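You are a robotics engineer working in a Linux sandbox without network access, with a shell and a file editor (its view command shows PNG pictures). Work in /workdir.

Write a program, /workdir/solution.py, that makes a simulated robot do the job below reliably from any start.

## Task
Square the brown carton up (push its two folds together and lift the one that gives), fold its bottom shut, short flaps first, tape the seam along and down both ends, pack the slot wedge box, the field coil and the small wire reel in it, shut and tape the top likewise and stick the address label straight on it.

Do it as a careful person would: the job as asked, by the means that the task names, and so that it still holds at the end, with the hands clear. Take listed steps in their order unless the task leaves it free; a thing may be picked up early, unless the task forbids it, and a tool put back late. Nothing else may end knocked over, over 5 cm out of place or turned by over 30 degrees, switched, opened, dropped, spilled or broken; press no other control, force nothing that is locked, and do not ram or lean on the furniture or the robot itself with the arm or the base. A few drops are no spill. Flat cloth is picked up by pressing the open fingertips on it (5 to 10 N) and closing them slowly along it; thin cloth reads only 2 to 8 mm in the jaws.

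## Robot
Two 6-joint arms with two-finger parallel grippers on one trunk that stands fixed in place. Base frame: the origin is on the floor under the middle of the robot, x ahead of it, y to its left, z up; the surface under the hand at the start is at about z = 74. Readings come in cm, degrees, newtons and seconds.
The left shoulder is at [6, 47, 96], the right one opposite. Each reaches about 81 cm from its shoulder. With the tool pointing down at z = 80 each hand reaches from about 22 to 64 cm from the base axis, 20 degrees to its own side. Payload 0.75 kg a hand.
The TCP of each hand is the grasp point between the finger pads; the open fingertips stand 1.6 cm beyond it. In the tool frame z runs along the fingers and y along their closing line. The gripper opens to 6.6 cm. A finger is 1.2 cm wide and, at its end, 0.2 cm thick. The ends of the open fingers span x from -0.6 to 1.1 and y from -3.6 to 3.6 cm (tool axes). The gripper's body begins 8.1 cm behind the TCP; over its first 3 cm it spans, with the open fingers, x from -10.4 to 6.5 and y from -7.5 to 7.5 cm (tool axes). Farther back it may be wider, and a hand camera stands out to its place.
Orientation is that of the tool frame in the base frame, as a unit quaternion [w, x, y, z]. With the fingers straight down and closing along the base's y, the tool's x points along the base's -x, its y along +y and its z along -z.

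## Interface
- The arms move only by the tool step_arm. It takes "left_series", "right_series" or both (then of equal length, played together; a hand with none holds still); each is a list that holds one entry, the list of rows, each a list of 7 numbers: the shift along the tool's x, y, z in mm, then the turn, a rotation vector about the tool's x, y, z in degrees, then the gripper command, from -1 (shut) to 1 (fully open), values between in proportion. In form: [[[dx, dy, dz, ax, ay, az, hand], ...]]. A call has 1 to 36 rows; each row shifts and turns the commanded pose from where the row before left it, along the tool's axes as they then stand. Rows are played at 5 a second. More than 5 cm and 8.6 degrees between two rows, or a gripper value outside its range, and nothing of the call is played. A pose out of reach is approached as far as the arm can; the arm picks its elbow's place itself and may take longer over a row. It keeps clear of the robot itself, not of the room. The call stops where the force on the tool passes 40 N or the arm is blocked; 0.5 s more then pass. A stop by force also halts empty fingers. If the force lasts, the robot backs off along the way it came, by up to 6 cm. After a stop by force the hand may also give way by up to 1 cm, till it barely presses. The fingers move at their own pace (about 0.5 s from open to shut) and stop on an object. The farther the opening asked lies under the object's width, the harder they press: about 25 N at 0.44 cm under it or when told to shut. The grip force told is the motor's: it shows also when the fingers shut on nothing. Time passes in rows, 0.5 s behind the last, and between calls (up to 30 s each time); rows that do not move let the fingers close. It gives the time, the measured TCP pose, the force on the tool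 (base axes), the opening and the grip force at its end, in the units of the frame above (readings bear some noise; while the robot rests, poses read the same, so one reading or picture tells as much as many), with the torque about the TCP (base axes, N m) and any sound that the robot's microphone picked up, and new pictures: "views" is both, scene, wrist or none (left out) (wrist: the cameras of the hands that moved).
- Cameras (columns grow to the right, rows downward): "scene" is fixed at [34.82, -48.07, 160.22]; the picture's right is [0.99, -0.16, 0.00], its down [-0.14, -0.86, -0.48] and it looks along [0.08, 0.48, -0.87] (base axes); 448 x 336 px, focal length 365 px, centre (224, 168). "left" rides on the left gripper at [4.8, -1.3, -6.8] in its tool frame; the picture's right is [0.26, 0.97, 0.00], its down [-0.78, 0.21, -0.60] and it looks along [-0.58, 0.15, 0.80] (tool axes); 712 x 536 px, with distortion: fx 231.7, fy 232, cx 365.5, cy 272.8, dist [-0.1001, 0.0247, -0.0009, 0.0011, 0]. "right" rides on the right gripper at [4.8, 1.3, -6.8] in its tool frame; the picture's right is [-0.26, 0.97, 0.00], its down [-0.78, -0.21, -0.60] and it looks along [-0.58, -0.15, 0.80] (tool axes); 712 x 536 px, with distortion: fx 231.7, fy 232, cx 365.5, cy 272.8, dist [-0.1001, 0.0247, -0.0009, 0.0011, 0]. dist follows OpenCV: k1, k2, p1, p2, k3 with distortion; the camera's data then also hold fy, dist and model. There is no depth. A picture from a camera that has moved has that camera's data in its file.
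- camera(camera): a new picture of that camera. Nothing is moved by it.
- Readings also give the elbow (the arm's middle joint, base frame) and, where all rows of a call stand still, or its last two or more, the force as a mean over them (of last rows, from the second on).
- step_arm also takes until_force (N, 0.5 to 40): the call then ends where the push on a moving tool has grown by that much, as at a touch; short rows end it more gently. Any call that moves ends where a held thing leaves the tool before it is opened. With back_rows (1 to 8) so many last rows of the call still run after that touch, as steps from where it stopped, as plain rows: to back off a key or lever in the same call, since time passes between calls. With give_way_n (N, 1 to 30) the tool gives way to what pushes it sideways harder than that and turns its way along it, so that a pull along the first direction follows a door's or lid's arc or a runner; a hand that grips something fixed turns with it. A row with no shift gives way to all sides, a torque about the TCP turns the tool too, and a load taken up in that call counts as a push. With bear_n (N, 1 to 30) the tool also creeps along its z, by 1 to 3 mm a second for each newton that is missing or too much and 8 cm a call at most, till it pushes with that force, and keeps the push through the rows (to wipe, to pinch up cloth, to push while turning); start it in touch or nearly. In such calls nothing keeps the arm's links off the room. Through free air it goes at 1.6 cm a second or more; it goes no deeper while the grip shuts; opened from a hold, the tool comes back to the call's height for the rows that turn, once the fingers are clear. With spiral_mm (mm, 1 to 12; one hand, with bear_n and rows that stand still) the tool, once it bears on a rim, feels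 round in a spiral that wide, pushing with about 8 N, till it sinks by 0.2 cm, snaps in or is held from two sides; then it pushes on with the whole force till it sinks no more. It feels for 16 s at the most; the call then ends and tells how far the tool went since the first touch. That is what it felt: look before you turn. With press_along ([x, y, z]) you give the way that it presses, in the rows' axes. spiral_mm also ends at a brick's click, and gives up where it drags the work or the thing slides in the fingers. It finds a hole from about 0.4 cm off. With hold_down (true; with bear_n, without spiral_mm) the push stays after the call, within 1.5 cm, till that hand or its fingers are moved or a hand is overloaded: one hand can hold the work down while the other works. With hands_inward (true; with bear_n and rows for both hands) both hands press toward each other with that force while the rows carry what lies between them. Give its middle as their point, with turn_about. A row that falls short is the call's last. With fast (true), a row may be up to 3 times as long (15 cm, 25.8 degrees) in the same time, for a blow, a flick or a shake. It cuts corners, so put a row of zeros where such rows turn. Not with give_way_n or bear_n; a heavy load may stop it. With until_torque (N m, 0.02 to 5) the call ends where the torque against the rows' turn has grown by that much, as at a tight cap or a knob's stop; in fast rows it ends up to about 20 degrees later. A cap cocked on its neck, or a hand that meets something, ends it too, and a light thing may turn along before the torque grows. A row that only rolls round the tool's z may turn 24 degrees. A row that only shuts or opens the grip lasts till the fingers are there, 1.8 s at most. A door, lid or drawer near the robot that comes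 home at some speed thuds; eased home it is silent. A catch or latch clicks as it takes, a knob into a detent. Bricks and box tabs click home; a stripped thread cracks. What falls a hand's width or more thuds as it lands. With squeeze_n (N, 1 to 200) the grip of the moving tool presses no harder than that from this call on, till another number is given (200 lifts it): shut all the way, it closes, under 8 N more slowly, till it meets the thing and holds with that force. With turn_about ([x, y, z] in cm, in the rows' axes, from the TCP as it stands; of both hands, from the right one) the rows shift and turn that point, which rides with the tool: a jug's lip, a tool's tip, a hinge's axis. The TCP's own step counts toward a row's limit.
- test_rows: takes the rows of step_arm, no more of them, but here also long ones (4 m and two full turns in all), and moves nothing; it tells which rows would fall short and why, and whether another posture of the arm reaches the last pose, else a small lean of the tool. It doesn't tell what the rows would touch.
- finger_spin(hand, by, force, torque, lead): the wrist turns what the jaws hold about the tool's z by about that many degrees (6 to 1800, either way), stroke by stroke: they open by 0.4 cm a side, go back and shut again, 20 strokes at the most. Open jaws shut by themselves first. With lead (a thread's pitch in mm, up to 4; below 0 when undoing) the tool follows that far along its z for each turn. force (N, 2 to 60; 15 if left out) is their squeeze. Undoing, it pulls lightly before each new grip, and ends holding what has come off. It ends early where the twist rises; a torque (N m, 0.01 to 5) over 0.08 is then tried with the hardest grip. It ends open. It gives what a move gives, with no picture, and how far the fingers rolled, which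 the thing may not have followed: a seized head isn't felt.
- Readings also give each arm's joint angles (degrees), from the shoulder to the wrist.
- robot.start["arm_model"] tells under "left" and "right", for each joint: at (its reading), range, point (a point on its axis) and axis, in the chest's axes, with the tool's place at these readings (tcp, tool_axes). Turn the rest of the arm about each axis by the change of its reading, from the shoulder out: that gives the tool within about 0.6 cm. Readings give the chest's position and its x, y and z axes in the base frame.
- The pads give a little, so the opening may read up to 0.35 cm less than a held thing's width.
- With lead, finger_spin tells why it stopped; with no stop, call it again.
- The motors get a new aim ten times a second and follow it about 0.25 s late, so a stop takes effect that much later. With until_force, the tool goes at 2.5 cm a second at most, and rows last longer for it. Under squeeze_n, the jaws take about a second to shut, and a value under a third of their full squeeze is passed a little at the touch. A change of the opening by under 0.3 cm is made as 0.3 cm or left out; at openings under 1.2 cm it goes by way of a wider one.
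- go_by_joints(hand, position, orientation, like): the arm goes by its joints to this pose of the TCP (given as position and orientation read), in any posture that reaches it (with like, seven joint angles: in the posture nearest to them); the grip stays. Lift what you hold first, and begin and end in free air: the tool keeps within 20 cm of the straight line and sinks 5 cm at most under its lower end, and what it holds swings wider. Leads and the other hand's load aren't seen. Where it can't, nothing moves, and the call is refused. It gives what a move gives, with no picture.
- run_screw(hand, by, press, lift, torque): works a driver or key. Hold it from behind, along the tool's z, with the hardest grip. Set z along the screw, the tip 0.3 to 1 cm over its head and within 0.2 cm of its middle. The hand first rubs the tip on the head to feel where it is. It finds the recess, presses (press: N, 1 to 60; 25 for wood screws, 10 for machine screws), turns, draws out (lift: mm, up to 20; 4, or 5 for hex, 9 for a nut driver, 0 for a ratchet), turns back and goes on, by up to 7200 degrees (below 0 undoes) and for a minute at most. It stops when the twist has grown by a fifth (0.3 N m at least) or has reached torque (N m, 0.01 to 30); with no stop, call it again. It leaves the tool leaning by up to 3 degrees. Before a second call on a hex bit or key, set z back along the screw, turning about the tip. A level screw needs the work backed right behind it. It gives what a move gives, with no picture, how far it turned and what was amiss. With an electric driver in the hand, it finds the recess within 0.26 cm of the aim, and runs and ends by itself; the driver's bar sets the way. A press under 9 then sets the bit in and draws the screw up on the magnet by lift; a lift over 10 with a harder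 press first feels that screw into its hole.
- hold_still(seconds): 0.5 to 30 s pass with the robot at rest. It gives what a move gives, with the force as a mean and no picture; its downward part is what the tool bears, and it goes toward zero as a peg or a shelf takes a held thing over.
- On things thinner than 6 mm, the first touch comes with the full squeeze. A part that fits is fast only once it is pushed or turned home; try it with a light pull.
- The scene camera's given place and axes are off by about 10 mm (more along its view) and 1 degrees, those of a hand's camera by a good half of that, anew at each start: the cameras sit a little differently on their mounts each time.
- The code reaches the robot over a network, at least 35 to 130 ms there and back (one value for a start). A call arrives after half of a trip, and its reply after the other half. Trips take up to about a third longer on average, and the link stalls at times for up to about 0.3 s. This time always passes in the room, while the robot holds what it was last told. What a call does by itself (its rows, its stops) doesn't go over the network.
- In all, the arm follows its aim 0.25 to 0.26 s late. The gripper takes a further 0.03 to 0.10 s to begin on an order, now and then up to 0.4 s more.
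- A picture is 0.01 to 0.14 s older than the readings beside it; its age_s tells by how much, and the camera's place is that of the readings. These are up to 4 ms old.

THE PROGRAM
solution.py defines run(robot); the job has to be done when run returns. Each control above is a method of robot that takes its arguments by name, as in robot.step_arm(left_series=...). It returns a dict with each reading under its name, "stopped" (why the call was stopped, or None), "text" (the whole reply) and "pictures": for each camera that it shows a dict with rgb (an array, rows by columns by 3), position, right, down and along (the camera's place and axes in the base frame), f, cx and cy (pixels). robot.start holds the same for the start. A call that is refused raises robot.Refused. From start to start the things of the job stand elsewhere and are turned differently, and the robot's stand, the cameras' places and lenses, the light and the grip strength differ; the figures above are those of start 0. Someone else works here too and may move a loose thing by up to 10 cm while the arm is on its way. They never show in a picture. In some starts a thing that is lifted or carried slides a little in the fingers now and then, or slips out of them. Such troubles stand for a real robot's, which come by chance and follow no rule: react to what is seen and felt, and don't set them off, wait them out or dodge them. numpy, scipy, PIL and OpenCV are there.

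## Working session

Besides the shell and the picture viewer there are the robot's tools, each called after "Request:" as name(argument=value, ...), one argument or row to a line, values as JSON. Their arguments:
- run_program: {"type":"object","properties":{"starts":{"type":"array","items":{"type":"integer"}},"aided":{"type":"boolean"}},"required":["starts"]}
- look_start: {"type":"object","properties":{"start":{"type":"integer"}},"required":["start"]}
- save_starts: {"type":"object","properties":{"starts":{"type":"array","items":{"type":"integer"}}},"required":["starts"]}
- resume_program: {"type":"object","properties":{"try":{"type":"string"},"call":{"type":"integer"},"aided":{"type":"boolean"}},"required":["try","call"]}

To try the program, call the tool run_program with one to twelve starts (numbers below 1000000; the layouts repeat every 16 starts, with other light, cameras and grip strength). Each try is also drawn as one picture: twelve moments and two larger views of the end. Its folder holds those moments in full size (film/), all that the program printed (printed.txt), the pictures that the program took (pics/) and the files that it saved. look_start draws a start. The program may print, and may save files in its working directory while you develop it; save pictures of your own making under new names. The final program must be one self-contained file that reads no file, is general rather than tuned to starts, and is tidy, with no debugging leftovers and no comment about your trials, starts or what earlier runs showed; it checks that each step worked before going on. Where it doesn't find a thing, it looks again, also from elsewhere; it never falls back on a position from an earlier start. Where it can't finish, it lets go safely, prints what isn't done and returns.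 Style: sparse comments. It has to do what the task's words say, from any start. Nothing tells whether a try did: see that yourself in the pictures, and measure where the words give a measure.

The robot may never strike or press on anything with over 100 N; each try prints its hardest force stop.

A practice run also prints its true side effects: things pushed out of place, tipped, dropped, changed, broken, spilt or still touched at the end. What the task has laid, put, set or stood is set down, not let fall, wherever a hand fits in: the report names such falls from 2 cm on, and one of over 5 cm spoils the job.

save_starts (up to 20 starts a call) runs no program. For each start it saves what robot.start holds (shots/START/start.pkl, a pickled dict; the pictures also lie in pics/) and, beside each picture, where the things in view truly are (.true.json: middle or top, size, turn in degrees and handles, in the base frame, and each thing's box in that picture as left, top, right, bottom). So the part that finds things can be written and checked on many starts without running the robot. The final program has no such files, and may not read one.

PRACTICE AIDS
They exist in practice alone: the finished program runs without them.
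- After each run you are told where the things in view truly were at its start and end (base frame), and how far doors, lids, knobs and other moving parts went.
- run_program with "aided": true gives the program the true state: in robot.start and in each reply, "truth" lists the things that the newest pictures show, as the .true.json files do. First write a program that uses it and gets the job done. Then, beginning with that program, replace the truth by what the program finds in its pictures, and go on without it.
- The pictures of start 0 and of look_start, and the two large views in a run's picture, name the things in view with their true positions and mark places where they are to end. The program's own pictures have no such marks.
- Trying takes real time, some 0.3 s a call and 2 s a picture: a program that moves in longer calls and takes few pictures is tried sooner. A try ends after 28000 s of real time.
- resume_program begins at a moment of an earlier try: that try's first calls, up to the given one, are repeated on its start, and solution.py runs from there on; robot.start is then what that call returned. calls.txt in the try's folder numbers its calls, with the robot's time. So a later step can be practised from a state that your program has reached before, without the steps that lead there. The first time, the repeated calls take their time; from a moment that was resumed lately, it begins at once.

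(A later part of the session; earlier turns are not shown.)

```bash
cd /workdir; sed -n 1,430p job.py
```

```text
from vis import *

EYE = {h: Pose((4.8, -1.3 * side(h), -6.8)) for h in HANDS}
WORK = vec(35.5, -5.5, 147)
ROLLER = vec(14.15, -5.05, 0)
# name, model, height, width, grip's place along it, and the fingertips' place in the carton, clear of the short flaps' swing
GOODS = (("the slot wedge box", wedge_box, 3.0, 4.1, -0.8, (2.5, 3.2, 2.0)),
         ("the field coil", coil, 3.2, 4.2, 0.5, (-2.8, 3.0, 2.3)),
         ("the small wire reel", reel, 3.8, 4.9, 0.0, (-1.4, -3.3, 3.3)))
BOX_DOUBT = (3, 3, 10, 5, 15, 15, 15, 15)
LABEL_PLACE = Pose((-1, 3.2, 0), rot(Z, 180))


def tip_at(point, R):
    return Pose(point - R @ TIP, R)


def pointing(z, camera):
    """Tool axes with the fingers along z and the camera on that side."""
    return tool(z, np.cross(unit(z), camera))


def leaning(R, toward, degrees):
    return rot(np.cross(Z, toward), degrees) @ R


def downward(closing, lean_x=0, lean_y=0):
    return rot(X, -lean_y) @ rot(Y, lean_x) @ tool(-Z, closing)


def seeing(hand, eye, target, up=Z):
    """The tool pose that puts the camera at eye, with the target in the clear part of its picture."""
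    R = pointing(np.subtract(target, eye), up) @ rot(Y, 8)
    return Pose(eye - R @ EYE[hand].p, R)


def each(make):
    return {h: make(h) for h in HANDS}


def series(steps):
    return each(lambda h: [step[h] for step in steps])


def raised(poses, cm):
    return {h: pose + cm * Z for h, pose in poses.items()}


def offset(v):
    return Pose(v[:3], from_rotvec(v[3:6]))


def attempts(trouble, count=3):
    yield from range(count)
    raise Failed(trouble)


GRIP = Pose((-6, -1.67, 0), pointing(rot(Y, -36) @ -Z, X))


class Job(Eyes):
    def __init__(self, robot):
        super().__init__(robot)
        self.lower, self.places = 0, dict.fromkeys(HANDS)

    def need(self, found, what):
        if found is None:
            raise Failed(what + " was not found")
        return found

    def rise(self, height, *hands):
        low = {h: self.aim(h).pushing(0 * Z) for h in hands or HANDS if self.aim(h).p[2] < height - 0.5}
        if low:
            self.go(speed=16, **{h: pose + (height - pose.p[2]) * Z for h, pose in low.items()})

    def park(self, *hands):
        for _ in attempts("the hands are not clear"):
            if self.travel(**{h: Pose((32, 30 * side(h), 103), rot(Z, -25 * side(h)) @ DOWN) for h in hands}):
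                return
            self.go(**{h: self.at(h).back(3) + 2 * side(h) * Y for h in hands})

    def land(self, **poses):
        """Go on down from these poses until each hand stands on something; gives the hands' heights."""
        hands = list(poses)
        self.move(speed=3, **poses)
        for _ in range(7):
            before = {h: self.at(h).p[2] for h in poses}
            poses = {h: pose - 0.3 * Z for h, pose in poses.items()}
            self.move(speed=3, **poses)
            poses = {h: pose for h, pose in poses.items() if before[h] - self.at(h).p[2] > 0.12}
            if not poses:
                break
        return {h: self.touching(h).p[2] for h in hands}

    def overlook(self, target, hands, turn=0):
        """Bring the hands' cameras to where they look down on the target from their own sides."""
        self.rise(min(target[2] + 20, 101), *hands)
        ways = {h: rot(Z, side(h) * turn) @ unit((shoulder(h) - target) * (1, 1, 0)) for h in hands}
        self.travel(**{h: seeing(h, target + 18 * way + 23 * Z, target, way) for h, way in ways.items()})

    def look(self, what, hands, height, model, guesses, doubt, radius=10, turns=range(-18, 19, 6), cell=1.0, lead=0):
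        """Find a thing from where the hands are, else from elsewhere."""
        for turn in (0, -35, None):
            self.seen = self.shots("scene", *hands)
            found = self.find(self.seen, model, guesses, doubt, radius, turns, cell, lead)
            if found is not None or turn is None:
                return self.need(found, what)
            self.overlook(vec(*np.atleast_2d(guesses)[0, :2], height), hands, turn)
            radius, turns = 14, range(-90, 90, 8)

    def approach(self, hover, look, grip):
        """Go to the poses that hover gives and look from there, until the thing is where it was thought to be."""
        for _ in attempts("a thing did not stay in its place", 4):
            before = hover()
            self.travel(grip=grip, **before)
            look()
            now = hover()
            if np.all(np.array([now[h].gap(before[h]) for h in now]) < (3, 14)):
                break
        if any(self.at(h).gap(self.reachable(h, now[h]))[0] > 4 for h in now):
            self.travel(**now)

    def moved(self, hand, model, values):
        """Whether a last look from close by shows the thing elsewhere."""
        fit = self.match(self.shots("scene", hand), model, values, (3, 3, 10, 0)[:len(values)], 11, range(-18, 19, 6), 0.6)
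        return fit.grade > 0.6 and fit.count > 15 and np.linalg.norm((fit.values - values)[:2]) > 1.2

    def put_back(self, hand):
        """Set the held thing down where it belongs; one that droops in the fingers turns level as it lands."""
        pose = self.places[hand]
        self.travel(speed=14, **{hand: pose + 18 * Z})
        self.go(tol=0.3, **{hand: pose + 9 * Z})
        if self.width(hand) > 1:
            self.move(speed=5, **{hand: pose})
        self.release(hand, 2.7)
        self.rise(pose.p[2] + 11, hand)

    def release(self, hand, gap):
        self.move(rest=2, **{hand: grip_for(max(self.width(hand), 2.2) + gap)})
        self.places[hand] = self.load[hand] = None

    def let_go(self):
        for hand in HANDS:
            if self.places[hand] is not None:
                self.rise(103)
                self.put_back(hand)
        self.move(rest=2, **each(lambda h: grip_for(self.width(h) + 2)))
        self.rise(103)

    # ------------------------------------------------------------ the first look

    def survey(self):
        def locate(what, hands, shots, model, guess, turns=range(-42, 43, 6), cell=0.7):
            how = model, guess, (3, 3, 10, 0)[:len(guess)], 13, turns, cell
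            found = self.find(shots, *how)
            return self.look(what, hands, TABLE + 3, *how) if found is None else found

        for camera in ("scene",) + HANDS:
            shot = self.shot(camera, self.robot.start["pictures"][camera])
            if camera in HANDS:
                self.learn_mount(camera, shot)
        self.flat, seen = vec(43, 0, 90), []
        for eye, target, up in ((vec(30, 30, 110), vec(42, 12, 74), -X), (vec(38, 14, 108), vec(45, 14, 74), vec(-1, 0.6, 0))):
            mirror = lambda h, p: p * (1, side(h), 1)
            self.travel(**each(lambda h: seeing(h, mirror(h, eye), mirror(h, target), mirror(h, up))))
            seen += self.shots("scene", *HANDS)
            for hand, shot in zip(HANDS, seen[-2:]):
                self.learn_mount(hand, shot)
            self.flat = locate("the carton", HANDS, seen[-3:], flat_carton, self.flat, cell=1.0)
        left, right = (["left"], seen[1::3]), (["right"], seen[2::3])
        self.board = locate("the board", *left, board, (46, 32, 0))
        self.feeder = locate("the label feeder", *right, feeder, (35, -32, 0))
        self.gun = self.gun_home = locate("the tape gun", *right, lying_gun, (56, -39, 90))
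        self.goods = {name: locate(name, *left, lambda v: model(v, TABLE + 0.6), np.r_[self.board - (0, 0, 90), 0], (-10, 0, 10))
                      for name, model, *_ in GOODS}

    # ------------------------------------------------------------ squaring up

    def see_flat(self):
        self.flat = self.look("the carton", HANDS, TABLE + 3, flat_carton, self.flat, (3, 3, 10), 11, range(-24, 25, 4))

    def make_room(self):
        left = (placed(self.board) @ plate(-9.5, 9.5, -9, 9, 0))[:, 1].min() - 18
        right = (placed(self.feeder) @ plate(-2.6, 9.2, -6, 6, 0))[:, 1].max() + 18
        goal = vec(42.5, left - np.clip(0.4 * (left - right) - 1.2, 1.7, 4), 90)

        def press(v, height, force=0):
            return each(lambda h: tip_at(placed(v, TABLE) @ vec(12.5 * side(h), 2, 1.0 - 0.15 * side(h) + height),
                                         leaning(tool(-Z, placed(v).R[:, 0]), side(h) * Y, 5)).pushing(-force * Z))

        for attempt in range(4):
            self.approach(lambda: press(self.flat, 13), self.see_flat, -1)
            if attempt == 3 or np.all(np.abs(self.flat - goal) < (1.5, 0.45, 3)):
                break
            self.go(**press(self.flat, 2.5))
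            self.move(speed=6, **series([press(self.flat, 0), press(self.flat, 0, 7)]))
            self.move(speed=6, spin=15, **series([press(self.flat + t * (goal - self.flat), 0, 7) for t in (0.33, 0.66, 1)]))
            self.go(**series([press(goal, 0), press(goal, 4)]))
            self.flat = goal

    def finger(self, x, z, lean, push=(0, 0), offset=0.0):
        """A hand closing along the carton, its tip x along and z above the middle of the wall it lies on."""
        frame = placed(self.lying, TABLE)
        R = leaning(tool(-Z, frame.R[:, 0]), frame.R[:, 0], lean)
        return (tip_at(frame @ vec(x, 1.5, z), R) + offset * R[:, 1]).pushing(frame.R @ vec(push[0], 0, push[1]))

    def push_folds(self, raise_left, raise_right):
        """Push the folds together at the height of their hinges, lift the right one and take it far past square."""
        self.lying = vec(*(placed(self.flat) @ vec(7.5, 0, 0))[:2], self.flat[2], -88)
        u = placed(self.lying).R[:, 0]

        def lifter(angle, force=0):
            push = force * max(cos(angle), -0.1), -force * sin(angle)
            return self.finger(-10.5 - 15 * cos(angle), 15 * sin(angle) - 0.5, -9 - 0.18 * (angle - 2), push, 3.3)

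        home = dict(left=self.finger(10.7, 0.1, 33), right=lifter(2))
        apart = lambda gap, left, right: dict(left=home["left"] + gap * u + left * Z, right=home["right"] - gap * u + right * Z)
        self.go(**each(lambda h: [(apart(0.7, 10, 10)[h], -side(h)), apart(0.7, 1.5, 1.5)[h]]))
        table = self.land(**apart(0.7, 0.2, 0.3))
        heights = table["left"] - home["left"].p[2] + raise_left, table["right"] - home["right"].p[2] + raise_right
        self.move(speed=2, **apart(0.7, *heights))
        self.move(speed=3, **each(lambda h: apart(0, *heights)[h].pushing(-side(h) * 6 * u)), rest=1)
        stop, shift = self.touching("left"), self.touching("right").p - home["right"].p
        self.note("touched %.2f %.2f table %.2f %.2f" % (*[self.at(h).p[2] - table[h] for h in HANDS], *[table[h] - home[h].p[2] for h in HANDS]))

        def both(angle, force):
            return dict(left=stop.pushing(-force * cos(angle) * u), right=lifter(angle, force) + shift)

        self.move(speed=3, **series([both(2, 10), both(8, 10)]), rest=1)
        self.note("10N")
        self.move(speed=3, **series([both(8, 14), both(8, 17), both(8, 21), both(13, 21)]))
        self.note("lifted")
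        self.move(speed=6, **series([both(25, 12), both(42, 9)]))
        self.note("42")
        if sum(side(h) * (self.at(h).p - self.aim(h).p) @ u for h in HANDS) > 1.5:
            self.move(speed=7, **series([both(33, 3), both(24, 0)]))
            self.go(left=[stop.pushing(0 * Z) + 0.5 * u + Z, stop.back(6).pushing(0 * Z)],
                    right=[lifter(a) + shift - 2 * u + z * Z for a, z in ((14, 0), (4, 0.5), (4, 9))])
            return

        def guard(angle, height, lean):
            """The left hand climbs the rising wall, so that it can stay until the wall is upright."""
            return self.finger(11.15 - height * cos(angle) / sin(angle), 0.1 + height, lean) + (stop.p - home["left"].p)

        self.move(speed=7, **series([both(55, 9), both(66, 9)]))
        self.move(speed=6, left=[guard(75, 1.0, 35), guard(85, 2.4, 42), guard(95, 3.2, 47)],
                  right=[lifter(a, 10) + shift for a in (75, 85, 95)])
        self.note("95")
        self.go(left=[guard(95, 3.2, 47).back(7) + u, self.finger(23, 21, 25)])
        self.note("alone")
        self.move(speed=6, right=[lifter(a, f) + shift for a, f in ((104, 10), (114, 9), (125, 8), (137, 8))], rest=15)
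        self.note("135")
        self.go(speed=7, right=[lifter(a) + shift + (135 - a) / 40 * Z for a in (126, 114, 102, 90)] + [lifter(85) + 9 * Z])

    def see_lying(self, skews=None, overlook=True):
        if overlook:
            self.rise(98)
            self.travel(grip=0.4, **each(lambda h: seeing(h, vec(25, self.lying[1] + side(h) * 12 - 3, 104), vec(*self.lying[:2], 80), -X)))
        guesses = [np.r_[self.lying[:3], skew] for skew in skews or self.lying[3:]]
        self.lying = self.look("the carton", HANDS, TABLE + 8, lambda v: lying_carton(v, self.lower), guesses, (3, 3, 10, 12))

    def square_up(self):
        for raises in ((0.17, 0.83), (0.1, 0.7), (0.25, 0.95), (0.17, 0.8)):
            self.push_folds(*raises)
            self.see_lying((-88, -70, -50, -35, -20, -5, 10))
            if self.lying[3] > -30:
                return
            self.flat = vec(*(placed(self.lying) @ vec(-7.5, 0, 0))[:2], self.lying[2])
            self.make_room()
        raise Failed("the carton did not open")

    # ------------------------------------------------------------ moving the open carton

    @property
    def top(self):
        """The frame in the plane of the upper seam, x along it."""
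        return placed(self.box, TABLE + 2 * HIGH + 0.15 + (0.15 if self.lower else FLAP + 0.05))

    def see_box(self, *flaps, hands=HANDS):
        """Find the standing carton; flaps are the states, other than the known one, that its flaps may be in."""
        guesses = [self.box] + [np.r_[self.box[:4], angles] for angles in flaps]
        doubt = np.where((self.box > 55) & np.isin(range(8), (4, 6)), 0, BOX_DOUBT)
        self.box = self.look("the carton", hands, self.top.p[2], lambda v: standing_carton(v, self.lower), guesses, doubt, lead=10)

    def pinched(self):
        return min(map(self.width, HANDS)) > 0.1

    def stands(self):
        shots, turns = self.shots("scene", *HANDS), range(-24, 25, 8)
        up = self.match(shots, lambda v: standing_carton(v, self.lower), self.box, BOX_DOUBT, 12, turns, 1.0)
        down = self.match(shots, lambda v: lying_carton(v, self.lower), self.lying, (3, 3, 10, 12), 12, turns, 1.0)
        return up.grade > down.grade

    def stand_up(self):
        """Take the lying carton by the short flaps at its near end and stand it on the other end."""
        def pinch(frame, skew=0, back=0):
            R = pointing(rot(Y, 33) @ X, -Z)
            return each(lambda h: frame @ Pose((-10.9, side(h) * LONG + 2 * sin(skew), 2), R).back(back))

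        def lying():
            skew = self.lying[3]
            return Pose(placed(self.lying, TABLE + 0.35) @ (7.5 * vec(sin(skew), 0, cos(skew))), rot(Z, self.lying[2] - 90))

        def carried(t, lift=1.5):
            frame = lying().toward(goal, t)
            frame.p[2] = TABLE + lift + 7.85 * cos(90 * t) + (HIGH + (0.2 if self.lower else FLAP + 0.05)) * sin(90 * t)
            return pinch(frame)

        goal = Pose((33.5, -1, 0), rot(Y, 90))
        for _ in attempts("the carton could not be stood up"):
            self.travel(grip=0.4, **raised(pinch(lying(), 0, 4.5), 8))
            self.approach(lambda: pinch(lying(), self.lying[3], 4.5), lambda: self.see_lying(overlook=False), 0.4)
            self.go(tol=0.3, **pinch(lying(), self.lying[3], 4.5))
            self.move(speed=6, **pinch(lying(), self.lying[3]))
            self.move(left=-1, right=-1, rest=3)
            held = self.pinched()
            if held:
                held = self.move(speed=8, spin=25, **series([carried(t / 5) for t in range(6)] + [carried(1, 0)]))
            held = held and self.pinched()
            self.note("upright")
            self.move(left=0.4, right=0.4, rest=2)
            self.go(**each(lambda h: self.aim(h).turned(Y, -20 * held) + 6 * Z))
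            self.box = vec(*goal.p[:2], 90, -self.lying[3], 0, 0, 0, 0)
            if held:
                return
            self.rise(103)
            self.overlook(vec(40, 0, TABLE + 8), HANDS)
            if self.stands():
                return
            self.see_lying()

    def on_long_flaps(self, height, out=0.0, top=None):
        def hand(h):
            across = WIDE + out - 5.9 * np.tan(np.radians(self.box[6 + side(h)]))
            return (top or self.top) @ Pose((side(h) * 4, -side(h) * across, height), downward(-Y, side(h) * 15))
        return each(hand)

    def set_in_place(self):
        """Carry it by its long flaps to where the tape gun reaches both ends."""
        for _ in attempts("the carton could not be set in place", 5):
            if np.all(np.abs(self.box[:3] - WORK) < (1.5, 1.8, 5)):
                return
            self.approach(lambda: self.on_long_flaps(12.5), self.see_box, 0.2)
            start, goal = self.top, placed(WORK, self.top.p[2])
            self.go(speed=7, **series([self.on_long_flaps(10), self.on_long_flaps(5.9)]))
            self.move(left=-1, right=-1, rest=3)
            if self.pinched():
                way = [self.on_long_flaps(6.9, top=start.toward(goal, t / 3)) for t in range(4)]
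                self.move(speed=8, spin=20, **series(way + [self.on_long_flaps(5.9, top=goal)]))
                now = self.at("left") @ way[0]["left"].inv() @ start
                self.box[:3] = *now.p[:2], heading(now.R[:, 0]) % 360
            self.move(left=0.2, right=0.2, rest=2)
            self.rise(self.top.p[2] + 11)
            self.see_box()

    def slide_back(self):
        """With folded flaps, a carton that has strayed is pushed back between the hands, by its sides and then by its ends."""
        def walls(top, out, force=0):
            def hand(h):
                way, reach, lean = (-Y, WIDE, 32) if askew else (X, LONG + 3.6, 8)
                pose = top @ tip_at(side(h) * (reach + out) * way - 1.5 * Z, downward(X, 0, -side(h) * lean))
                return pose.pushing(top.R @ way * -side(h) * force)
            return each(hand)

        for _ in range(4):
            along, across, _ = placed(WORK).inv() @ placed(self.box).p
            askew = abs(across) > 2.2 or abs(self.box[2] - WORK[2]) > 7
            if not askew and abs(along) < 2.5:
                return
            self.approach(lambda: raised(walls(self.top, 4), 10), self.see_box, 1)
            start, goal = self.top, placed(WORK, self.top.p[2])
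            way = goal.R[:, 0] * ((goal.p - start.p) @ goal.R[:, 0])
            goal = goal - way if askew else start + way
            steps = [walls(start.toward(goal, t / 3), 0.1, 7) for t in range(4)]
            self.go(**walls(start, 2.5))
            self.move(speed=5, spin=15, **series([walls(start, 0.1, 2), *steps, walls(goal, 2.5)]))
            self.go(**raised(walls(goal, 4), 10))
            self.box[:3] = *goal.p[:2], heading(goal.R[:, 0]) % 360
            self.see_box()

    def spread(self):
        """Bend the long flaps outward, to make room for the hand."""
        def inside(angle, height=0.0, force=0):
            def hand(h):
                tip = vec(0, -side(h) * (5.1 + FLAP * sin(angle)), FLAP * cos(angle) - 1.5 + height)
                push = force * vec(0, -side(h) * cos(angle), -sin(angle))
                return (self.top @ tip_at(tip, downward(X, 0, -side(h) * 28))).pushing(self.top.R @ push)
            return each(hand)

        for _ in attempts("the long flaps did not stay open"):
            self.travel(grip=1, **inside(-3, 7))
            self.go(tol=0.4, **inside(-3, 3))
            self.move(speed=6, **series([inside(-3), inside(8), inside(20, 0, 1), inside(32, 0, 2), inside(46, 0, 2)]))
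            self.note("spread")
            self.go(**series([inside(25, 1), inside(12, 7)]))
            self.box[[5, 7]] = -15
            self.see_box()
            if max(self.box[5], self.box[7]) < -10:
                return

    def turn_over(self):
        """Clamped by its end walls, above its middle, the carton swings round and is laid on its side."""
        def clamp(frame, out, force=0):
            def hand(h):
                inward, slope = -side(h) * Y, 53 + 3 * side(h)
                R = pointing(inward * cos(slope) - Z * sin(slope), Z) @ rot(Z, side(h) * 90)
                return (frame @ Pose(-(10.8 + out) * inward - 1.6 * R[:, 2], R)).pushing(frame.R @ inward * force)
            return each(hand)

        def start():
            return Pose(self.top @ vec(0, 3.2, -4.2), rot(Z, self.box[2] - 90) @ rot(Y, -45))

        self.approach(lambda: raised(clamp(start(), 5), 7), self.see_box, -1)
        self.go(tol=0.3, **clamp(start(), 3))
        self.move(speed=3, **clamp(start(), 0.9, 8), rest=1)

        def carried(t, lift=2.2):
            middle = start().p + t * (vec(46, 1, 0) - start().p)
            middle[2] = TABLE + lift + 10.6 * sin(90 * t) + 13 * cos(90 * t)
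            return Pose(middle, rot(Z, (self.box[2] - 90) * (1 - t ** 1.5)) @ rot(Y, 90 * t - 45))

        self.move(speed=8, spin=20, **series([clamp(carried(t / 8), 0.9 - 0.09 * t, 8 + 0.4 * t) for t in range(9)]))
        self.note("hanging")
        self.move(speed=5, **series([clamp(carried(1, -0.3), 0.2, 11), clamp(carried(1, 0), 2.5)]))
        self.go(**raised(clamp(carried(1, 0), 5), 9))
        self.lying, self.lower = vec(45, 1, 90, 0), 90
        self.see_lying()

    # ------------------------------------------------------------ folding
```

```bash
cd /workdir; sed -n 430,864p job.py
```

```text
    def fold_short_flaps(self):
        """Each open hand pushes a flap in with one finger, then pinches it against the wall to crease it."""
        def hands(along, height, width=6.6, lean=0, force=0):
            def hand(h):
                pose = self.top @ tip_at(vec(side(h) * (along + width / 2), 0, height), downward(X, 0, -side(h) * lean))
                return pose.pushing(self.top.R @ vec(-side(h) * force, 0, -force))
            return each(hand)

        def pushed(angle):
            return hands(10.15 - 4.9 * sin(angle) + 0.9 * cos(angle), 4.9 * cos(angle) + 0.3 * sin(angle) - 0.4,
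                         lean=8 * max(0, 1 - angle / 60), force=1.5 * min(1, angle / 20))

        self.approach(lambda: hands(13, 9.5, lean=14), self.see_box, 1)
        self.go(tol=0.3, **hands(13, 4.5, lean=8))
        self.move(speed=7, **series([pushed(a) for a in (8, 20, 33, 45, 58, 70, 83, 95)] + [hands(5.3, -3.6)]))
        self.note("in")
        for width, along in ((4, 7.2), (2.3, 8.6), (1.0, 9.7)):
            self.move(speed=4, rest=1, **each(lambda h: (hands(along, -3.6, width)[h], grip_for(width))))
        self.note("creased")
        creased = max(map(self.width, HANDS)) < 3
        self.move(rest=1, **each(lambda h: (hands(5.3, -3.4)[h], 1)))
        self.go(**hands(5.5, 9))
        self.box[[3, 4, 6]] = 0, 90, 90
        return creased

    def fold_long_flaps(self):
        def pushed(angle, out=0.0):
            def hand(h):
                inward = vec(0, side(h) * cos(angle), -sin(angle))
                point = vec(0, -side(h) * (7.4 - 5.2 * sin(angle)), 5.2 * cos(angle) - 0.2) - (0.6 + out) * inward
                force = 0 if out else 4 * np.clip(angle / 30, 0, 1) + 3 * (angle > 85)
                return (self.top @ tip_at(point, downward(X, 0, -side(h) * 32))).pushing(self.top.R @ inward * force)
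            return each(hand)

        first, (one, other) = min(self.box[5], self.box[7], 0), self.box[[5, 7]]
        sprung = [(a, one, b, other) for a, b in ((0, 0), (0, 90), (90, 0)) if max(one, other) < 25]
        self.approach(lambda: raised(pushed(first, 2.5), 5), lambda: self.see_box(*sprung), 1)
        if min(self.box[4], self.box[6]) < 55:
            return
        self.go(tol=0.3, **pushed(first, 2))
        self.move(speed=7, **series([pushed(a) for a in np.linspace(first + 8, 97, 9)]))
        self.note("long")
        self.go(speed=8, **series([pushed(70, 0.5), pushed(45, 2.5), pushed(35, 9)]))
        self.box[[5, 7]] = 46
        self.see_box((90, 0, 90, 0), (90, 0, 90, 46), (90, 46, 90, 0))

    def fold(self):
        for _ in attempts("the flaps did not fold", 4):
            if max(self.box[5], self.box[7]) < 25:
                self.set_in_place()
                if not self.fold_short_flaps():
                    continue
            self.slide_back()
            self.fold_long_flaps()
            if min(self.box[4], self.box[6]) >= 55 and min(self.box[5], self.box[7]) > 25:
                return

    # ------------------------------------------------------------ taping

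    def gun_grip(self, gun):
        """The grip on the lying gun, rolled about the handle if the arm is too short for it."""
        for roll in range(0, 30, 3):
            pose = placed(gun, TABLE + 2.9) @ GRIP.turned(X, -roll)
            if np.linalg.norm(pose.back(HAND_LEN).p - shoulder("right")) < 58.5:
                break
        return pose

    def see_gun(self):
        self.gun = self.look("the tape gun", ["right"], TABLE + 3, lying_gun, self.gun, (3, 3, 10), 11, cell=0.7)

    def gun_is_home(self):
        return np.all(np.abs(wrap(self.gun - self.gun_home)) < (2.8, 2.8, 20))

    def gun_lost(self):
        if self.width("right") < 1.2:
            self.gun = vec(*(self.at("right") @ self.held.inv()).p[:2], self.gun[2])
            self.release("right", 2.7)
        return self.load["right"] is None

    def take_gun(self):
        untouched = self.gun_is_home()
        for attempt in attempts("the tape gun could not be picked up", 5):
            left_at = self.gun
            self.approach(lambda: dict(right=self.gun_grip(self.gun) + 11 * Z), self.see_gun, 0.5)
            if untouched and np.any(np.abs(self.gun - left_at) > (1.5, 1.5, 8)):
                self.gun_home = self.gun
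            grip = self.gun_grip(self.gun)
            self.go(right=grip + 4 * Z, tol=0.3)
            if attempt > 1 or not self.moved("right", lying_gun, self.gun):
                untouched = False
                self.go(right=grip, speed=6, tol=0.3)
                self.move(right=-1, rest=3)
                if 1.7 < self.width("right") < 2.8:
                    self.places["right"] = self.gun_grip(self.gun_home)
                    self.hold_gun(GRIP)
                    self.move(right=grip + 8 * Z, speed=6)
                    self.go(right=grip + 20 * Z)
                    if self.width("right") > 1.5:
                        return
                self.release("right", 2.7)
            self.rise(grip.p[2] + 11, "right")

    def hold_gun(self, held):
        self.held, self.load["right"] = held, (4.5, held.inv() @ vec(2, 0, 0), held.inv() @ ROLLER)

    def rolling(self, along, height, tilt, push=0, press=0):
        """The right hand, with the gun's roller there in the seam's frame and its handle tilted forward."""
        nose = -vec(sin(tilt), 0, cos(tilt))
        R = np.column_stack([nose, np.cross(Y, nose), Y])
        return (self.top @ Pose(vec(along, 0, height) - R @ ROLLER, R) @ self.held).pushing(self.top.R @ vec(push, 0, -press))

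    def see_gun_in_hand(self):
        """The gun turns in the fingers under its own weight."""
        hand = self.at("right")
        model = lambda v: gun_at(hand @ offset(v) @ GRIP.inv())
        starts = np.outer((0, -15, -28, -41), np.eye(6)[4])
        fit = self.best_fit(self.shots("scene", *HANDS), model, starts, (0.8, 0.4, 0.8, 3, 12, 3))
        if fit.grade > 0.36:
            self.hold_gun(GRIP @ offset(fit.values).inv())

    def lay_tape(self):
        """Up one end, along the seam and down the other, never rolling backward; tilting the gun back cuts the tape."""
        def astride(height, force=0):
            return (self.top @ tip_at(vec(3, 0, height), downward(-Y, 35))).pushing(-force * Z)

        def beside(height, force=0, across=-4.8):
            return (self.top @ tip_at(vec(-1, across, height), downward(X, 0, -35))).pushing(-force * Z)

        def bear(pose, force, rest=0):
            R = self.aim("right").toward(pose, 0.5).R
            self.move(right=pose, speed=5, rest=rest, bear_n=force, press_along=[float(v) for v in R.T @ -Z])
            self.note("bear", "left")

        G = self.rolling
        self.travel(grip=1, left=astride(9))
        self.move(left=[astride(4, 1), astride(2, 3), astride(0.5, 8), astride(0, 14)], speed=6)
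        self.box[4:] = 90
        for extra in (0, 0.6, 1.2):
            self.travel(right=G(-18, 4, 0), speed=14)
            while self.gun_lost():
                self.rise(self.top.p[2] + 12, "right")
                self.take_gun()
                self.travel(right=G(-18, 4, 0), speed=14)
            self.see_gun_in_hand()
            self.note("start", "left")
            self.go(right=[G(-15, 0, 0), G(-14, -5.5, 0)], tol=0.4)
            self.heard, wall = [], extra - 11.7
            self.move(speed=5, right=[G(wall, -4.6, 0), G(wall, -3.4, 0, 7)])
            self.note("wall", "left")
            self.move(speed=5, right=G(wall, 0, 0, 7))
            if self.heard[-1:] == ["rip"]:
                break
            self.go(right=G(-15, 1, 0))
        else:
            self.go(right=[G(-16, 8, 0), G(-5, 12, 10) - 12 * Y], left=[astride(0), astride(0).back(8)])
            return False
        self.move(speed=5, right=[G(wall + 0.2, 2, 0, 4), G(-10.5, 3, 0, 1.5), G(-9.3, 2.8, 0, 1)])
        self.heard = []
        self.move(speed=5, right=G(-8.7, 1.2, 0, 1, 7))
        for force in (3, 6, 9):
            if not self.heard:
                bear(G(-8.7, 1.2, 0, 1, 7), force, 2)
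        self.note("landed", "left")
        bear(G(-4, 1.2, 5, 0, 7), 5)
        self.go(left=[astride(0), astride(0).back(5), astride(0).back(5) - 12 * self.top.R[:, 1]])
        self.travel(left=beside(4, across=-9))
        bear(G(6, 1.2, 42, 0, 7), 2)
        self.go(left=beside(3))
        self.move(left=[beside(0.3, 3), beside(0, 14)], speed=6)
        bear(G(9, 1.2, 45, 0, 7), 2)
        self.move(speed=5, right=G(13.3, 1.2, 48, 0, 7))
        self.learn("right", gain=1)
        self.go(right=G(13.8, -0.8, 56))
        self.note("beyond")
        self.move(speed=5, right=[G(12.3, -0.9, 56), G(11.3, -1.6, 56, -8), G(11.3, -2.3, 56, -8)])
        self.note("down")
        whole, self.heard = "snap" not in self.heard, []
        self.move(speed=5, right=G(11.3, -3.3, 38, -8))
        for tilt in (26, 20, 14):
            self.move(speed=5, right=G(11.3, -3.6, tilt, -8))
            if "snap" in self.heard:
                break
        self.note("cut")
        self.move(speed=5, right=G(14.3, -3.3, 35))
        self.go(right=[G(14.3, 6, 35), G(-5, 10, 10) - 12 * Y])
        self.go(left=[beside(0), beside(5, across=-9)])
        return whole

    def put_gun_back(self):
        for _ in attempts("the tape gun is not back in its place"):
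            self.put_back("right")
            self.gun = self.gun_home
            self.see_gun()
            if self.gun_is_home():
                return
            self.take_gun()

    def taped(self):
        """Whether the flaps are down and the seam, from end to end, is warmer in tone than the card beside it."""
        self.rise(95, "right")
        self.travel(right=seeing("right", self.top @ vec(-22, 7, 9), self.top @ vec(-10.5, 0, -1)))
        self.see_box((90, 50, 90, 50), (90, 50, 90, 90), (90, 90, 90, 50))
        places = [vec(e, 0, 0) for e in np.linspace(-9.5, 9.5, 11)] + [vec(e, 0, z) for e in (-LONG, LONG) for z in (-1.2, -3)]
        signs = [max(shot.tape_sign(self.top, place) for shot in self.seen) for place in places]
        self.note("signs %s" % np.round(signs, 2).tolist())
        self.rise(self.top.p[2] + 12)
        return min(self.box[5], self.box[7]) > 75 and min(signs) > 0.13

    def tape(self):
        for again in attempts("the tape did not hold along the seam", 4):
            self.slide_back()
            self.rise(self.top.p[2] + 10)
            self.take_gun()
            whole = self.lay_tape()
            self.travel(left=seeing("left", self.top @ vec(20, -16, 6), self.top @ vec(9, 0, -2)))
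            self.put_gun_back()
            if self.taped() and (whole or again):
                return

    # ------------------------------------------------------------ packing

    def pack(self):
        self.set_in_place()
        self.spread()
        self.travel(right=seeing("right", self.top.p + (10, -34, 22), self.top.p, -Y))
        for good in GOODS:
            self.pack_one(*good)
        for _ in range(3):
            self.look_inside()
            if not any(self.draw_in(*good) for good in GOODS):
                break

    def look_inside(self):
        self.travel(grip=1, left=seeing("left", self.top @ vec(6, -4, 20), self.top @ vec(0, 0, -8), self.top.R[:, 0]))
        self.see_box()

    def in_carton(self, name, model):
        """Where the last look shows the thing on the carton's floor, or None."""
        fit = self.match(self.seen[1:2], lambda v: model(v, TABLE + 0.6), np.r_[self.box[:3], self.goods[name][3]], (3, 3, 10, 0),
                         8, range(-90, 90, 10), 0.5)
        self.note("packed")
        if fit.grade > 0.38 and fit.count > 15 and np.all(np.abs(placed(self.box).inv() @ vec(*fit.values[:2], 0)) < (LONG, WIDE, 1)):
            return fit.values

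    def reaching_in(self, model, tip):
        R = downward(-Y, 25, 18) if model is reel else downward(-X, -7 * np.sign(tip[0]), -25)
        return placed(self.box, TABLE) @ tip_at(vec(*tip), R)

    def draw_in(self, name, model, height, *_):
        """A thing that lies in a short flap's way is drawn toward the middle with the fingertips on its top."""
        values = self.in_carton(name, model)
        if values is None:
            return False
        rim = placed(self.box, TABLE).inv() @ np.concatenate([face for faces, *_ in model(values, TABLE + 0.6) for face in faces])
        middle = np.clip((rim.min(0) + rim.max(0)) / 2, (-3.1, -4, 0), (3.1, 4, 9))
        inward, excess = -np.sign(middle[0]) * X, np.abs(rim[:, 0]).max() - 8.2 + 0.9 * height
        self.note("edge %s %.1f excess %.1f" % (name, np.abs(rim[:, 0]).max(), excess))
        if excess < 0:
            return False

        def touch(way, above, force=0):
            return self.reaching_in(model, middle + way * inward + above * Z).pushing(-force * Z)

        self.travel(grip=grip_for(1.5), left=touch(0, 17))
        self.go(left=touch(0, 13), tol=0.3)
        self.move(left=[touch(0, 1.5), touch(0, 0.2, 2), touch(0, 0, 6)], speed=8)
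        self.move(left=[touch(excess + 0.8, 0, 6), touch(excess + 0.8, 1.5)], speed=3)
        self.note("packed")
        self.rise(TABLE + 23, "left")
        return True

    def pack_one(self, name, model, height, width, along, place):
        def grip():
            v = self.goods[name]
            way = Y if model is reel else rot(Z, 90 + wrap(v[2] - 90, 180))[:, 0]
            return tip_at(vec(v[0], v[1], TABLE + 0.6 + height - 1.8 + 0.6 * v[3]) + along * way, leaning(pointing(-Z, way), way, 25))

        def see():
            guesses = [np.r_[self.goods[name][:3], on_side] for on_side in range(1 + (model is wedge_box and attempt > 0))]
            self.goods[name] = self.look(name, ["left"], TABLE + 3, on_board, guesses, (3, 3, 10, 0), 11, cell=0.5)

        def inside():
            return self.reaching_in(model, place) + 0.6 * self.goods[name][3] * Z

        def holding():
            if self.width("left") < 2:
                self.goods[name][:2] = self.at("left").p[:2]
            return self.width("left") >= 2

        def carry():
            """Gives whether the thing was still in the fingers when they reached the carton's floor."""
            self.places["left"] = grip()
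            self.go(left=grip() + 20 * Z)
            for shift in (0, 0.8, -0.8):
                if not holding():
                    return False
                self.approach(lambda: dict(left=inside() + 19 * Z), lambda: self.see_box(hands=["right"]), None)
                if not holding():
                    return False
                goal = inside() + shift * self.top.R[:, 1]
                self.go(left=goal + 15 * Z, tol=0.3)
                self.move(left=goal, speed=8)
                self.note("release")
                if self.at("left").p[2] < goal.p[2] + 1.5:
                    return holding()
                self.go(left=goal + 19 * Z)
            raise Failed(name + " did not go into the carton")

        def take(strict):
            self.go(left=grip() + 4 * Z, tol=0.3)
            if strict and self.moved("left", on_board, self.goods[name]):
                return False
            self.go(left=grip(), speed=6)
            if strict and self.at("left").gap(grip())[0] > 1:
                return False
            self.move(left=-1, rest=3)
            return abs(self.width("left") - width + 1.2 * self.goods[name][3]) < (0.45 if strict else 1.3)

        on_board = lambda v: model(v, TABLE + 0.6)
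        for attempt in attempts(name + " could not be packed", 6):
            if self.at("left").p[2] > TABLE + 18:
                self.travel(left=grip() + 20 * Z)
            self.approach(lambda: dict(left=grip() + 10 * Z), see, 1)
            if not take(attempt < 3):
                self.move(left=1, rest=2)
                self.rise(TABLE + 13, "left")
                continue
            arrived = carry()
            self.release("left", 0.9)
            self.rise(TABLE + 23, "left")
            if arrived:
                return
            self.look_inside()
            if self.in_carton(name, model) is not None:
                return

    # ------------------------------------------------------------ the label

    def label_grip(self, pitch):
        """The fingers on the label's free end, which is bent up to their slope at the feeder's lip."""
        slope = rot(Y, pitch)
        return tip_at(-2.5 * X - 0.5 * slope[:, 0], slope @ rot(Z, self.askew) @ pointing(X, -Y))

    def see_label_in_hand(self):
        """The label as it usually hangs in the fingers, else in any way."""
        hanging = self.at("right") @ self.label_grip(-9).inv()
        shots, starts = self.shots("scene", "left"), np.outer((-0.6, 0.3, 1.2), np.eye(6)[0])
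        for doubt, least in (((1, 1.5, 0.4, 3, 2, 4), 0.75), ((1, 1.5, 1, 8, 10, 15), 0.6)):
            fit = self.best_fit(shots, lambda v: label_at(hanging @ offset(v)), starts, doubt, np.zeros(6), 2.5)
            if fit.grade > least:
                return hanging @ offset(fit.values)

    def peel_label(self):
        """Take the label by its free end and hold it over the carton; gives where it then is."""
        def grip():
            return placed(self.feeder, LABEL_HEIGHT) @ self.label_grip(51)

        def see():
            """The label is taken askew where the wrist would else be stretched straight."""
            self.feeder = self.look("the label", ["right"], LABEL_HEIGHT, feeder, self.feeder, (3, 3, 10), 11, cell=0.7)
            for self.askew in range(0, -30, -2):
                q = np.array([joints_for("right", pose) for pose in (grip().back(2) + 5 * Z, grip().back(2), grip().back(-1))])
                if q[:, 4].min() > 15 and -148 < q[:, 3].min() < 0:
                    break

        for _ in attempts("the label could not be taken", 4):
            self.overlook(vec(*self.feeder[:2], LABEL_HEIGHT - 6), ["right"], 70)
            see()
            self.approach(lambda: dict(right=grip().back(2) + 5 * Z), see, grip_for(5.4))
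            self.go(right=grip().back(2), tol=0.3)
            self.go(right=grip().back(-1), speed=4)
            self.note("pinch", "right")
            closing = ((0.95, 4.2), (0.6, 3.7), (0.35, 3.1), (0.15, 2.5), (0, 1.9), (0, 1.3), (0, 0))
            self.move(right=[(grip().back(-ahead), grip_for(width)) for ahead, width in closing], rest=3)
            self.note("shut", "right")
            way = placed(self.feeder).R[:, 0]
            self.go(right=[grip() - 0.5 * way + 2.5 * Z, grip() + 6 * Z, grip() + 5 * way + 14 * Z], speed=6)
            self.note("peeled", "scene", "right")
            laid = self.top @ LABEL_PLACE
            self.overlook(laid.p, ["left"], -50)
            self.travel(right=laid @ self.label_grip(25) + 8 * Z)
            seen = self.see_label_in_hand()
            if seen is not None:
                return seen

    def label(self):
        """The left hand presses the label on and holds the carton; the right one opens and rears to peel its finger off the glue."""
        def dab(along, across, height, force=0):
            R = downward(X, 0 if across else 13, -36)
            return (self.top @ tip_at(LABEL_PLACE.p + (along, across, height), R)).pushing(-force * Z)

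        def press(before, spot, force):
            self.go(left=[dab(*before, 2.5), dab(*spot, 2.5)], tol=0.4)
            self.move(left=[dab(*spot, 0.3, 3), dab(*spot, 0, force)], speed=5)

        def reared(back, pitch, width=3.0):
            pose = hand.turned(laid.R[:, 1], pitch, hand @ TIP) + back * self.top.R[:, 0] + 0.8 * Z
            return pose + pose.R[:, 1] * np.sign(pose.R[2, 1]) * (width - 1.4) / 2, grip_for(width)

        seen, laid = self.peel_label(), self.top @ LABEL_PLACE
        end = seen @ vec(-3.2, 0, 0)
        hand = self.at("right").turned(Z, wrap(heading(laid.R[:, 0]) - heading(seen.R[:, 0])), end) + (laid @ vec(-3.2, 0, 0) - end)
        far, beside, middle, near = (-3, 0), (-4.5, -8.3), (0, 0), (3.2, 0)
        self.go(right=hand + 7 * Z, tol=0.3)
        self.note("aligned", "scene", "left")
        self.move(right=hand + 0.8 * Z, speed=4)
        self.travel(left=dab(*far, 9), grip=grip_for(2.5))
        press(far, far, 10)
        self.note("pressed", "scene", "left")
        press(far, beside, 14)
        self.move(right=reared(0, 0, 1.4), rest=1)
        for attempt in attempts("the label did not come off the finger"):
            pitch = 45 + 8 * attempt
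            way = [reared(0.3, 12, 2), reared(0.5, pitch - 20), reared(0.8, pitch - 5), reared(2, pitch), reared(3.5, pitch)]
            whole = self.move(right=way, speed=3, spin=20)
            self.note("reared", "scene", "right")
            if whole and (self.aim("right") @ TIP - self.at("right") @ TIP) @ self.top.R[:, 0] < 0.9:
                break
        clear = reared(4.5, 45)[0] + 5 * Z
        self.go(right=[clear, clear + 10 * self.top.R[:, 1] + 3 * Z])
        self.park("right")
        press(beside, middle, 9)
        press(middle, near, 9)
        self.go(left=dab(*near, 10))
        self.overlook(laid.p, ["left"], -50)
        stuck = self.look("the label on the carton", ["left"], laid.p[2], lambda v: label_at(placed(v, laid.p[2])),
                          (*laid.p[:2], heading(laid.R[:, 0])), (3, 3, 10), 4, cell=0.5)
        self.note("done", "scene", "left")
        self.park("left")
        if abs(wrap(stuck[2] - self.box[2], 180)) > 8:
            raise Failed("the label is not straight")

    def note(self, text, *cams):
        pass
```

```bash
cd /workdir; sed -n 380,411p core.py; sed -n 1,110p vis.py
```

```text
                    for pose in swing(h, self.wanted_joints(h), self.as_read(h, goal)[0])] for h, goal in goals.items()}
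        done = self.follow(ways, speed=speed, spin=38)
        self.settle(list(goals), tol)
        return done


# ---------------------------------------------------------------- cameras

class View:
    """One picture with its lens and place."""

    def __init__(self, pic):
        self.rgb = np.asarray(pic["rgb"])
        U, _, V = np.linalg.svd(np.column_stack([pic["right"], pic["down"], pic["along"]]))
        self.pose = Pose(pic["position"], U @ V)
        self.K = np.array([[pic["f"], 0, pic["cx"]], [0, pic.get("fy", pic["f"]), pic["cy"]], [0, 0, 1.0]])
        self.dist = np.array(pic.get("dist", np.zeros(5)), float)

    def project(self, points):
        c = self.pose.inv() @ points
        depth = np.maximum(c[..., 2], 1e-3)
        x, y = c[..., 0] / depth, c[..., 1] / depth
        k1, k2, p1, p2, k3 = self.dist
        r = np.minimum(x * x + y * y, 9.0)
        s = 1 + r * (k1 + r * (k2 + r * k3))
        xd = x * s + 2 * p1 * x * y + p2 * (r + 2 * x * x)
        yd = y * s + p1 * (r + 2 * y * y) + 2 * p2 * x * y
        return np.stack([self.K[0, 2] + self.K[0, 0] * xd, self.K[1, 2] + self.K[1, 1] * yd], -1)

    def sample(self, points, image=None):
        uv = np.clip(self.project(points), -1e4, 1e4).astype(np.float32)
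        return cv2.remap(self.rgb if image is None else image, uv[..., 0], uv[..., 1], cv2.INTER_LINEAR)
from core import *
from copy import copy
from itertools import product

TABLE, LABEL_HEIGHT = 74.0, 81.5


def ramp(v, lo, hi):
    return np.clip((v - lo) / (hi - lo), 0, 1).astype(np.float32)


def tones(rgb):
    """Per pixel: warmth (red over blue), greenness and lightness, all logarithmic."""
    L = np.log(cv2.GaussianBlur(rgb.astype(np.float32), (0, 0), 0.7) + 6)
    return np.dstack([L[..., 0] - L[..., 2], L[..., 1] - (L[..., 0] + L[..., 2]) / 2, L.mean(2)])


def table_tone(view, tone, usual):
    """The table's tone in a view; once that camera's usual one is known, only its lightness is taken anew."""
    grid = np.stack(np.meshgrid(np.arange(24, 60, 0.5), np.arange(-55, 55, 0.5), [TABLE]), -1)[:, :, 0]
    s = view.sample(grid, tone)
    if usual is None:
        bare = s[(np.abs(grid[..., 1]) >= 19) & (s[..., 2] > 0)]
        bare = bare[bare[:, 2] > np.percentile(bare[:, 2], 90) - 0.45]
        usual = np.median(bare, 0)
        for spread in (0.1, 0.05, 0.05):
            usual = np.median(bare[np.linalg.norm(bare[:, :2] - usual[:2], axis=1) < spread], 0)
    s = s[(s[..., 2] > usual[2] - 0.7) & (np.linalg.norm(s[..., :2] - usual[:2], axis=-1) < 0.04)]
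    return vec(*usual[:2], np.median(s[:, 2])) if len(s) > 150 else usual


COLOURS = {
    "card": lambda w, g, l: ramp(w, 0.12, 0.28) * ramp(g, -0.16, -0.1),
    "orange": lambda w, g, l: ramp(w, 0.2, 0.5) * ramp(g, -0.16, -0.1),
    "blue": lambda w, g, l: ramp(-w, 0.3, 0.5) * ramp(-g, -0.1, -0.05),
    "teal": lambda w, g, l: ramp(-w, 0.2, 0.5) * ramp(g, 0.02, 0.08) * ramp(-g, -0.3, -0.2),
    "green": lambda w, g, l: ramp(g, 0.17, 0.3),
    "cream": lambda w, g, l: ramp(w + 0.3 * l, 0.02, 0.11) * ramp(l, -0.2, -0.05) * ramp(-w, -0.35, -0.25),
    "white": lambda w, g, l: ramp(l - 1.5 * w, 0.08, 0.28) * ramp(w, -0.35, -0.22),
    "slate": lambda w, g, l: ramp(-l, 0.3, 0.6) * ramp(-w, -0.05, 0.05) * ramp(w, -0.55, -0.4),
    "dark": lambda w, g, l: ramp(-l, 0.55, 1.05),
    "coal": lambda w, g, l: ramp(-l, 0.45, 0.85) * ramp(w, -0.55, -0.38) * ramp(-w, -0.4, -0.2),
    "warm": lambda w, g, l: w,
    "none": lambda w, g, l: np.zeros_like(l),
    "hidden": lambda w, g, l: (((l < -0.75) & (w < 0.17) & (w > -0.4))
                               | ((l < -0.35) & (w < -0.07) & (w > -0.25))).astype(np.float32),
}


class Shot(View):
    """A view whose colours are taken against the table's and whose place a fit may correct."""

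    def __init__(self, pic, white, effect, play, pivot=None):
        super().__init__(pic)
        self.told, self.maps, self.effect, self.play = self.pose, {}, effect, play
        self.pivot = self.pose.p if pivot is None else pivot
        tone = tones(self.rgb)
        self.white = table_tone(self, tone, white)
        self.tone = tone - self.white
        self.correct(np.zeros(6))

    def correct(self, slip):
        self.slip, self.pose = np.array(slip, float), slipped(self.told, slip, self.pivot)

    def map(self, name):
        if name not in self.maps:
            self.maps[name] = COLOURS[name](*np.moveaxis(self.tone, 2, 0))
        return self.maps[name]

    def read(self, name, pixels, outside=0.0):
        uv = np.clip(pixels, -1e4, 1e4).astype(np.float32)
        return cv2.remap(self.map(name), uv[..., 0], uv[..., 1], cv2.INTER_LINEAR, borderValue=outside)

    def tape_sign(self, top, place):
        """How much warmer in tone the middle of the seam is at that place than the card on both sides."""
        flat = place[2] == 0
        if (self.pose.p - top @ place) @ (Z if flat else top.R[:, 0] * np.sign(place[0])) < 2:
            return 0.0
        tones = []
        for across in ((-1.4, -0.8, 0.8, 1.4), (-5.5, -4.5, 4.5, 5.5)):
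            points = [[place + n * Y + d * (X if flat else Z) for n in across] for d in (-0.3, 0, 0.3)]
            uv = self.project(top @ points)
            card = self.read("card", uv) > 0.5
            tones.append(np.median(self.read("warm", uv)[card]) if card.sum() > 4 else np.nan)
        return float(np.nan_to_num(tones[0] - tones[1]))


class Outline:
    """Points along the border that some faces of one colour have in a view."""

    def __init__(self, shot, faces, step):
        corners = np.concatenate(faces)
        a = np.arange(len(corners))
        starts = np.cumsum([0] + [len(f) for f in faces])
        b = np.concatenate([np.roll(a[i:j], -1) for i, j in zip(starts, starts[1:])])
        lengths = np.linalg.norm(corners[a] - corners[b], axis=1)
        count = np.ceil(lengths / step + 1e-6).astype(int)
        self.a, self.b = np.repeat(a, count), np.repeat(b, count)
        self.t = np.concatenate([(np.arange(n) + 0.5) / n for n in count])[:, None]
        rim = shot.project(self.points(faces, self.t - 0.5 / np.repeat(count, count)[:, None]))
        mask = np.zeros(shot.rgb.shape[:2], np.uint8)
        for i, j in zip(starts, starts[1:]):
            ring = rim[(self.a >= i) & (self.a < j)]
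            cv2.fillPoly(mask, [np.int32(np.clip(ring, -3000, 3000) * 8)], 255, shift=3)
        points = self.points(faces)
        uv = shot.project(points)
        along = shot.project(self.points(faces, self.t + 0.01)) - uv
        normal = along[:, ::-1] * (1, -1) / (np.linalg.norm(along, axis=1, keepdims=True) + 1e-9)
        probe = np.float32(np.clip(uv[:, None] + normal[:, None] * vec(-2.5, 2.5)[:, None], -1e4, 1e4))
        one, other = cv2.remap(mask, probe[..., 0], probe[..., 1], cv2.INTER_NEAREST).T > 0
```

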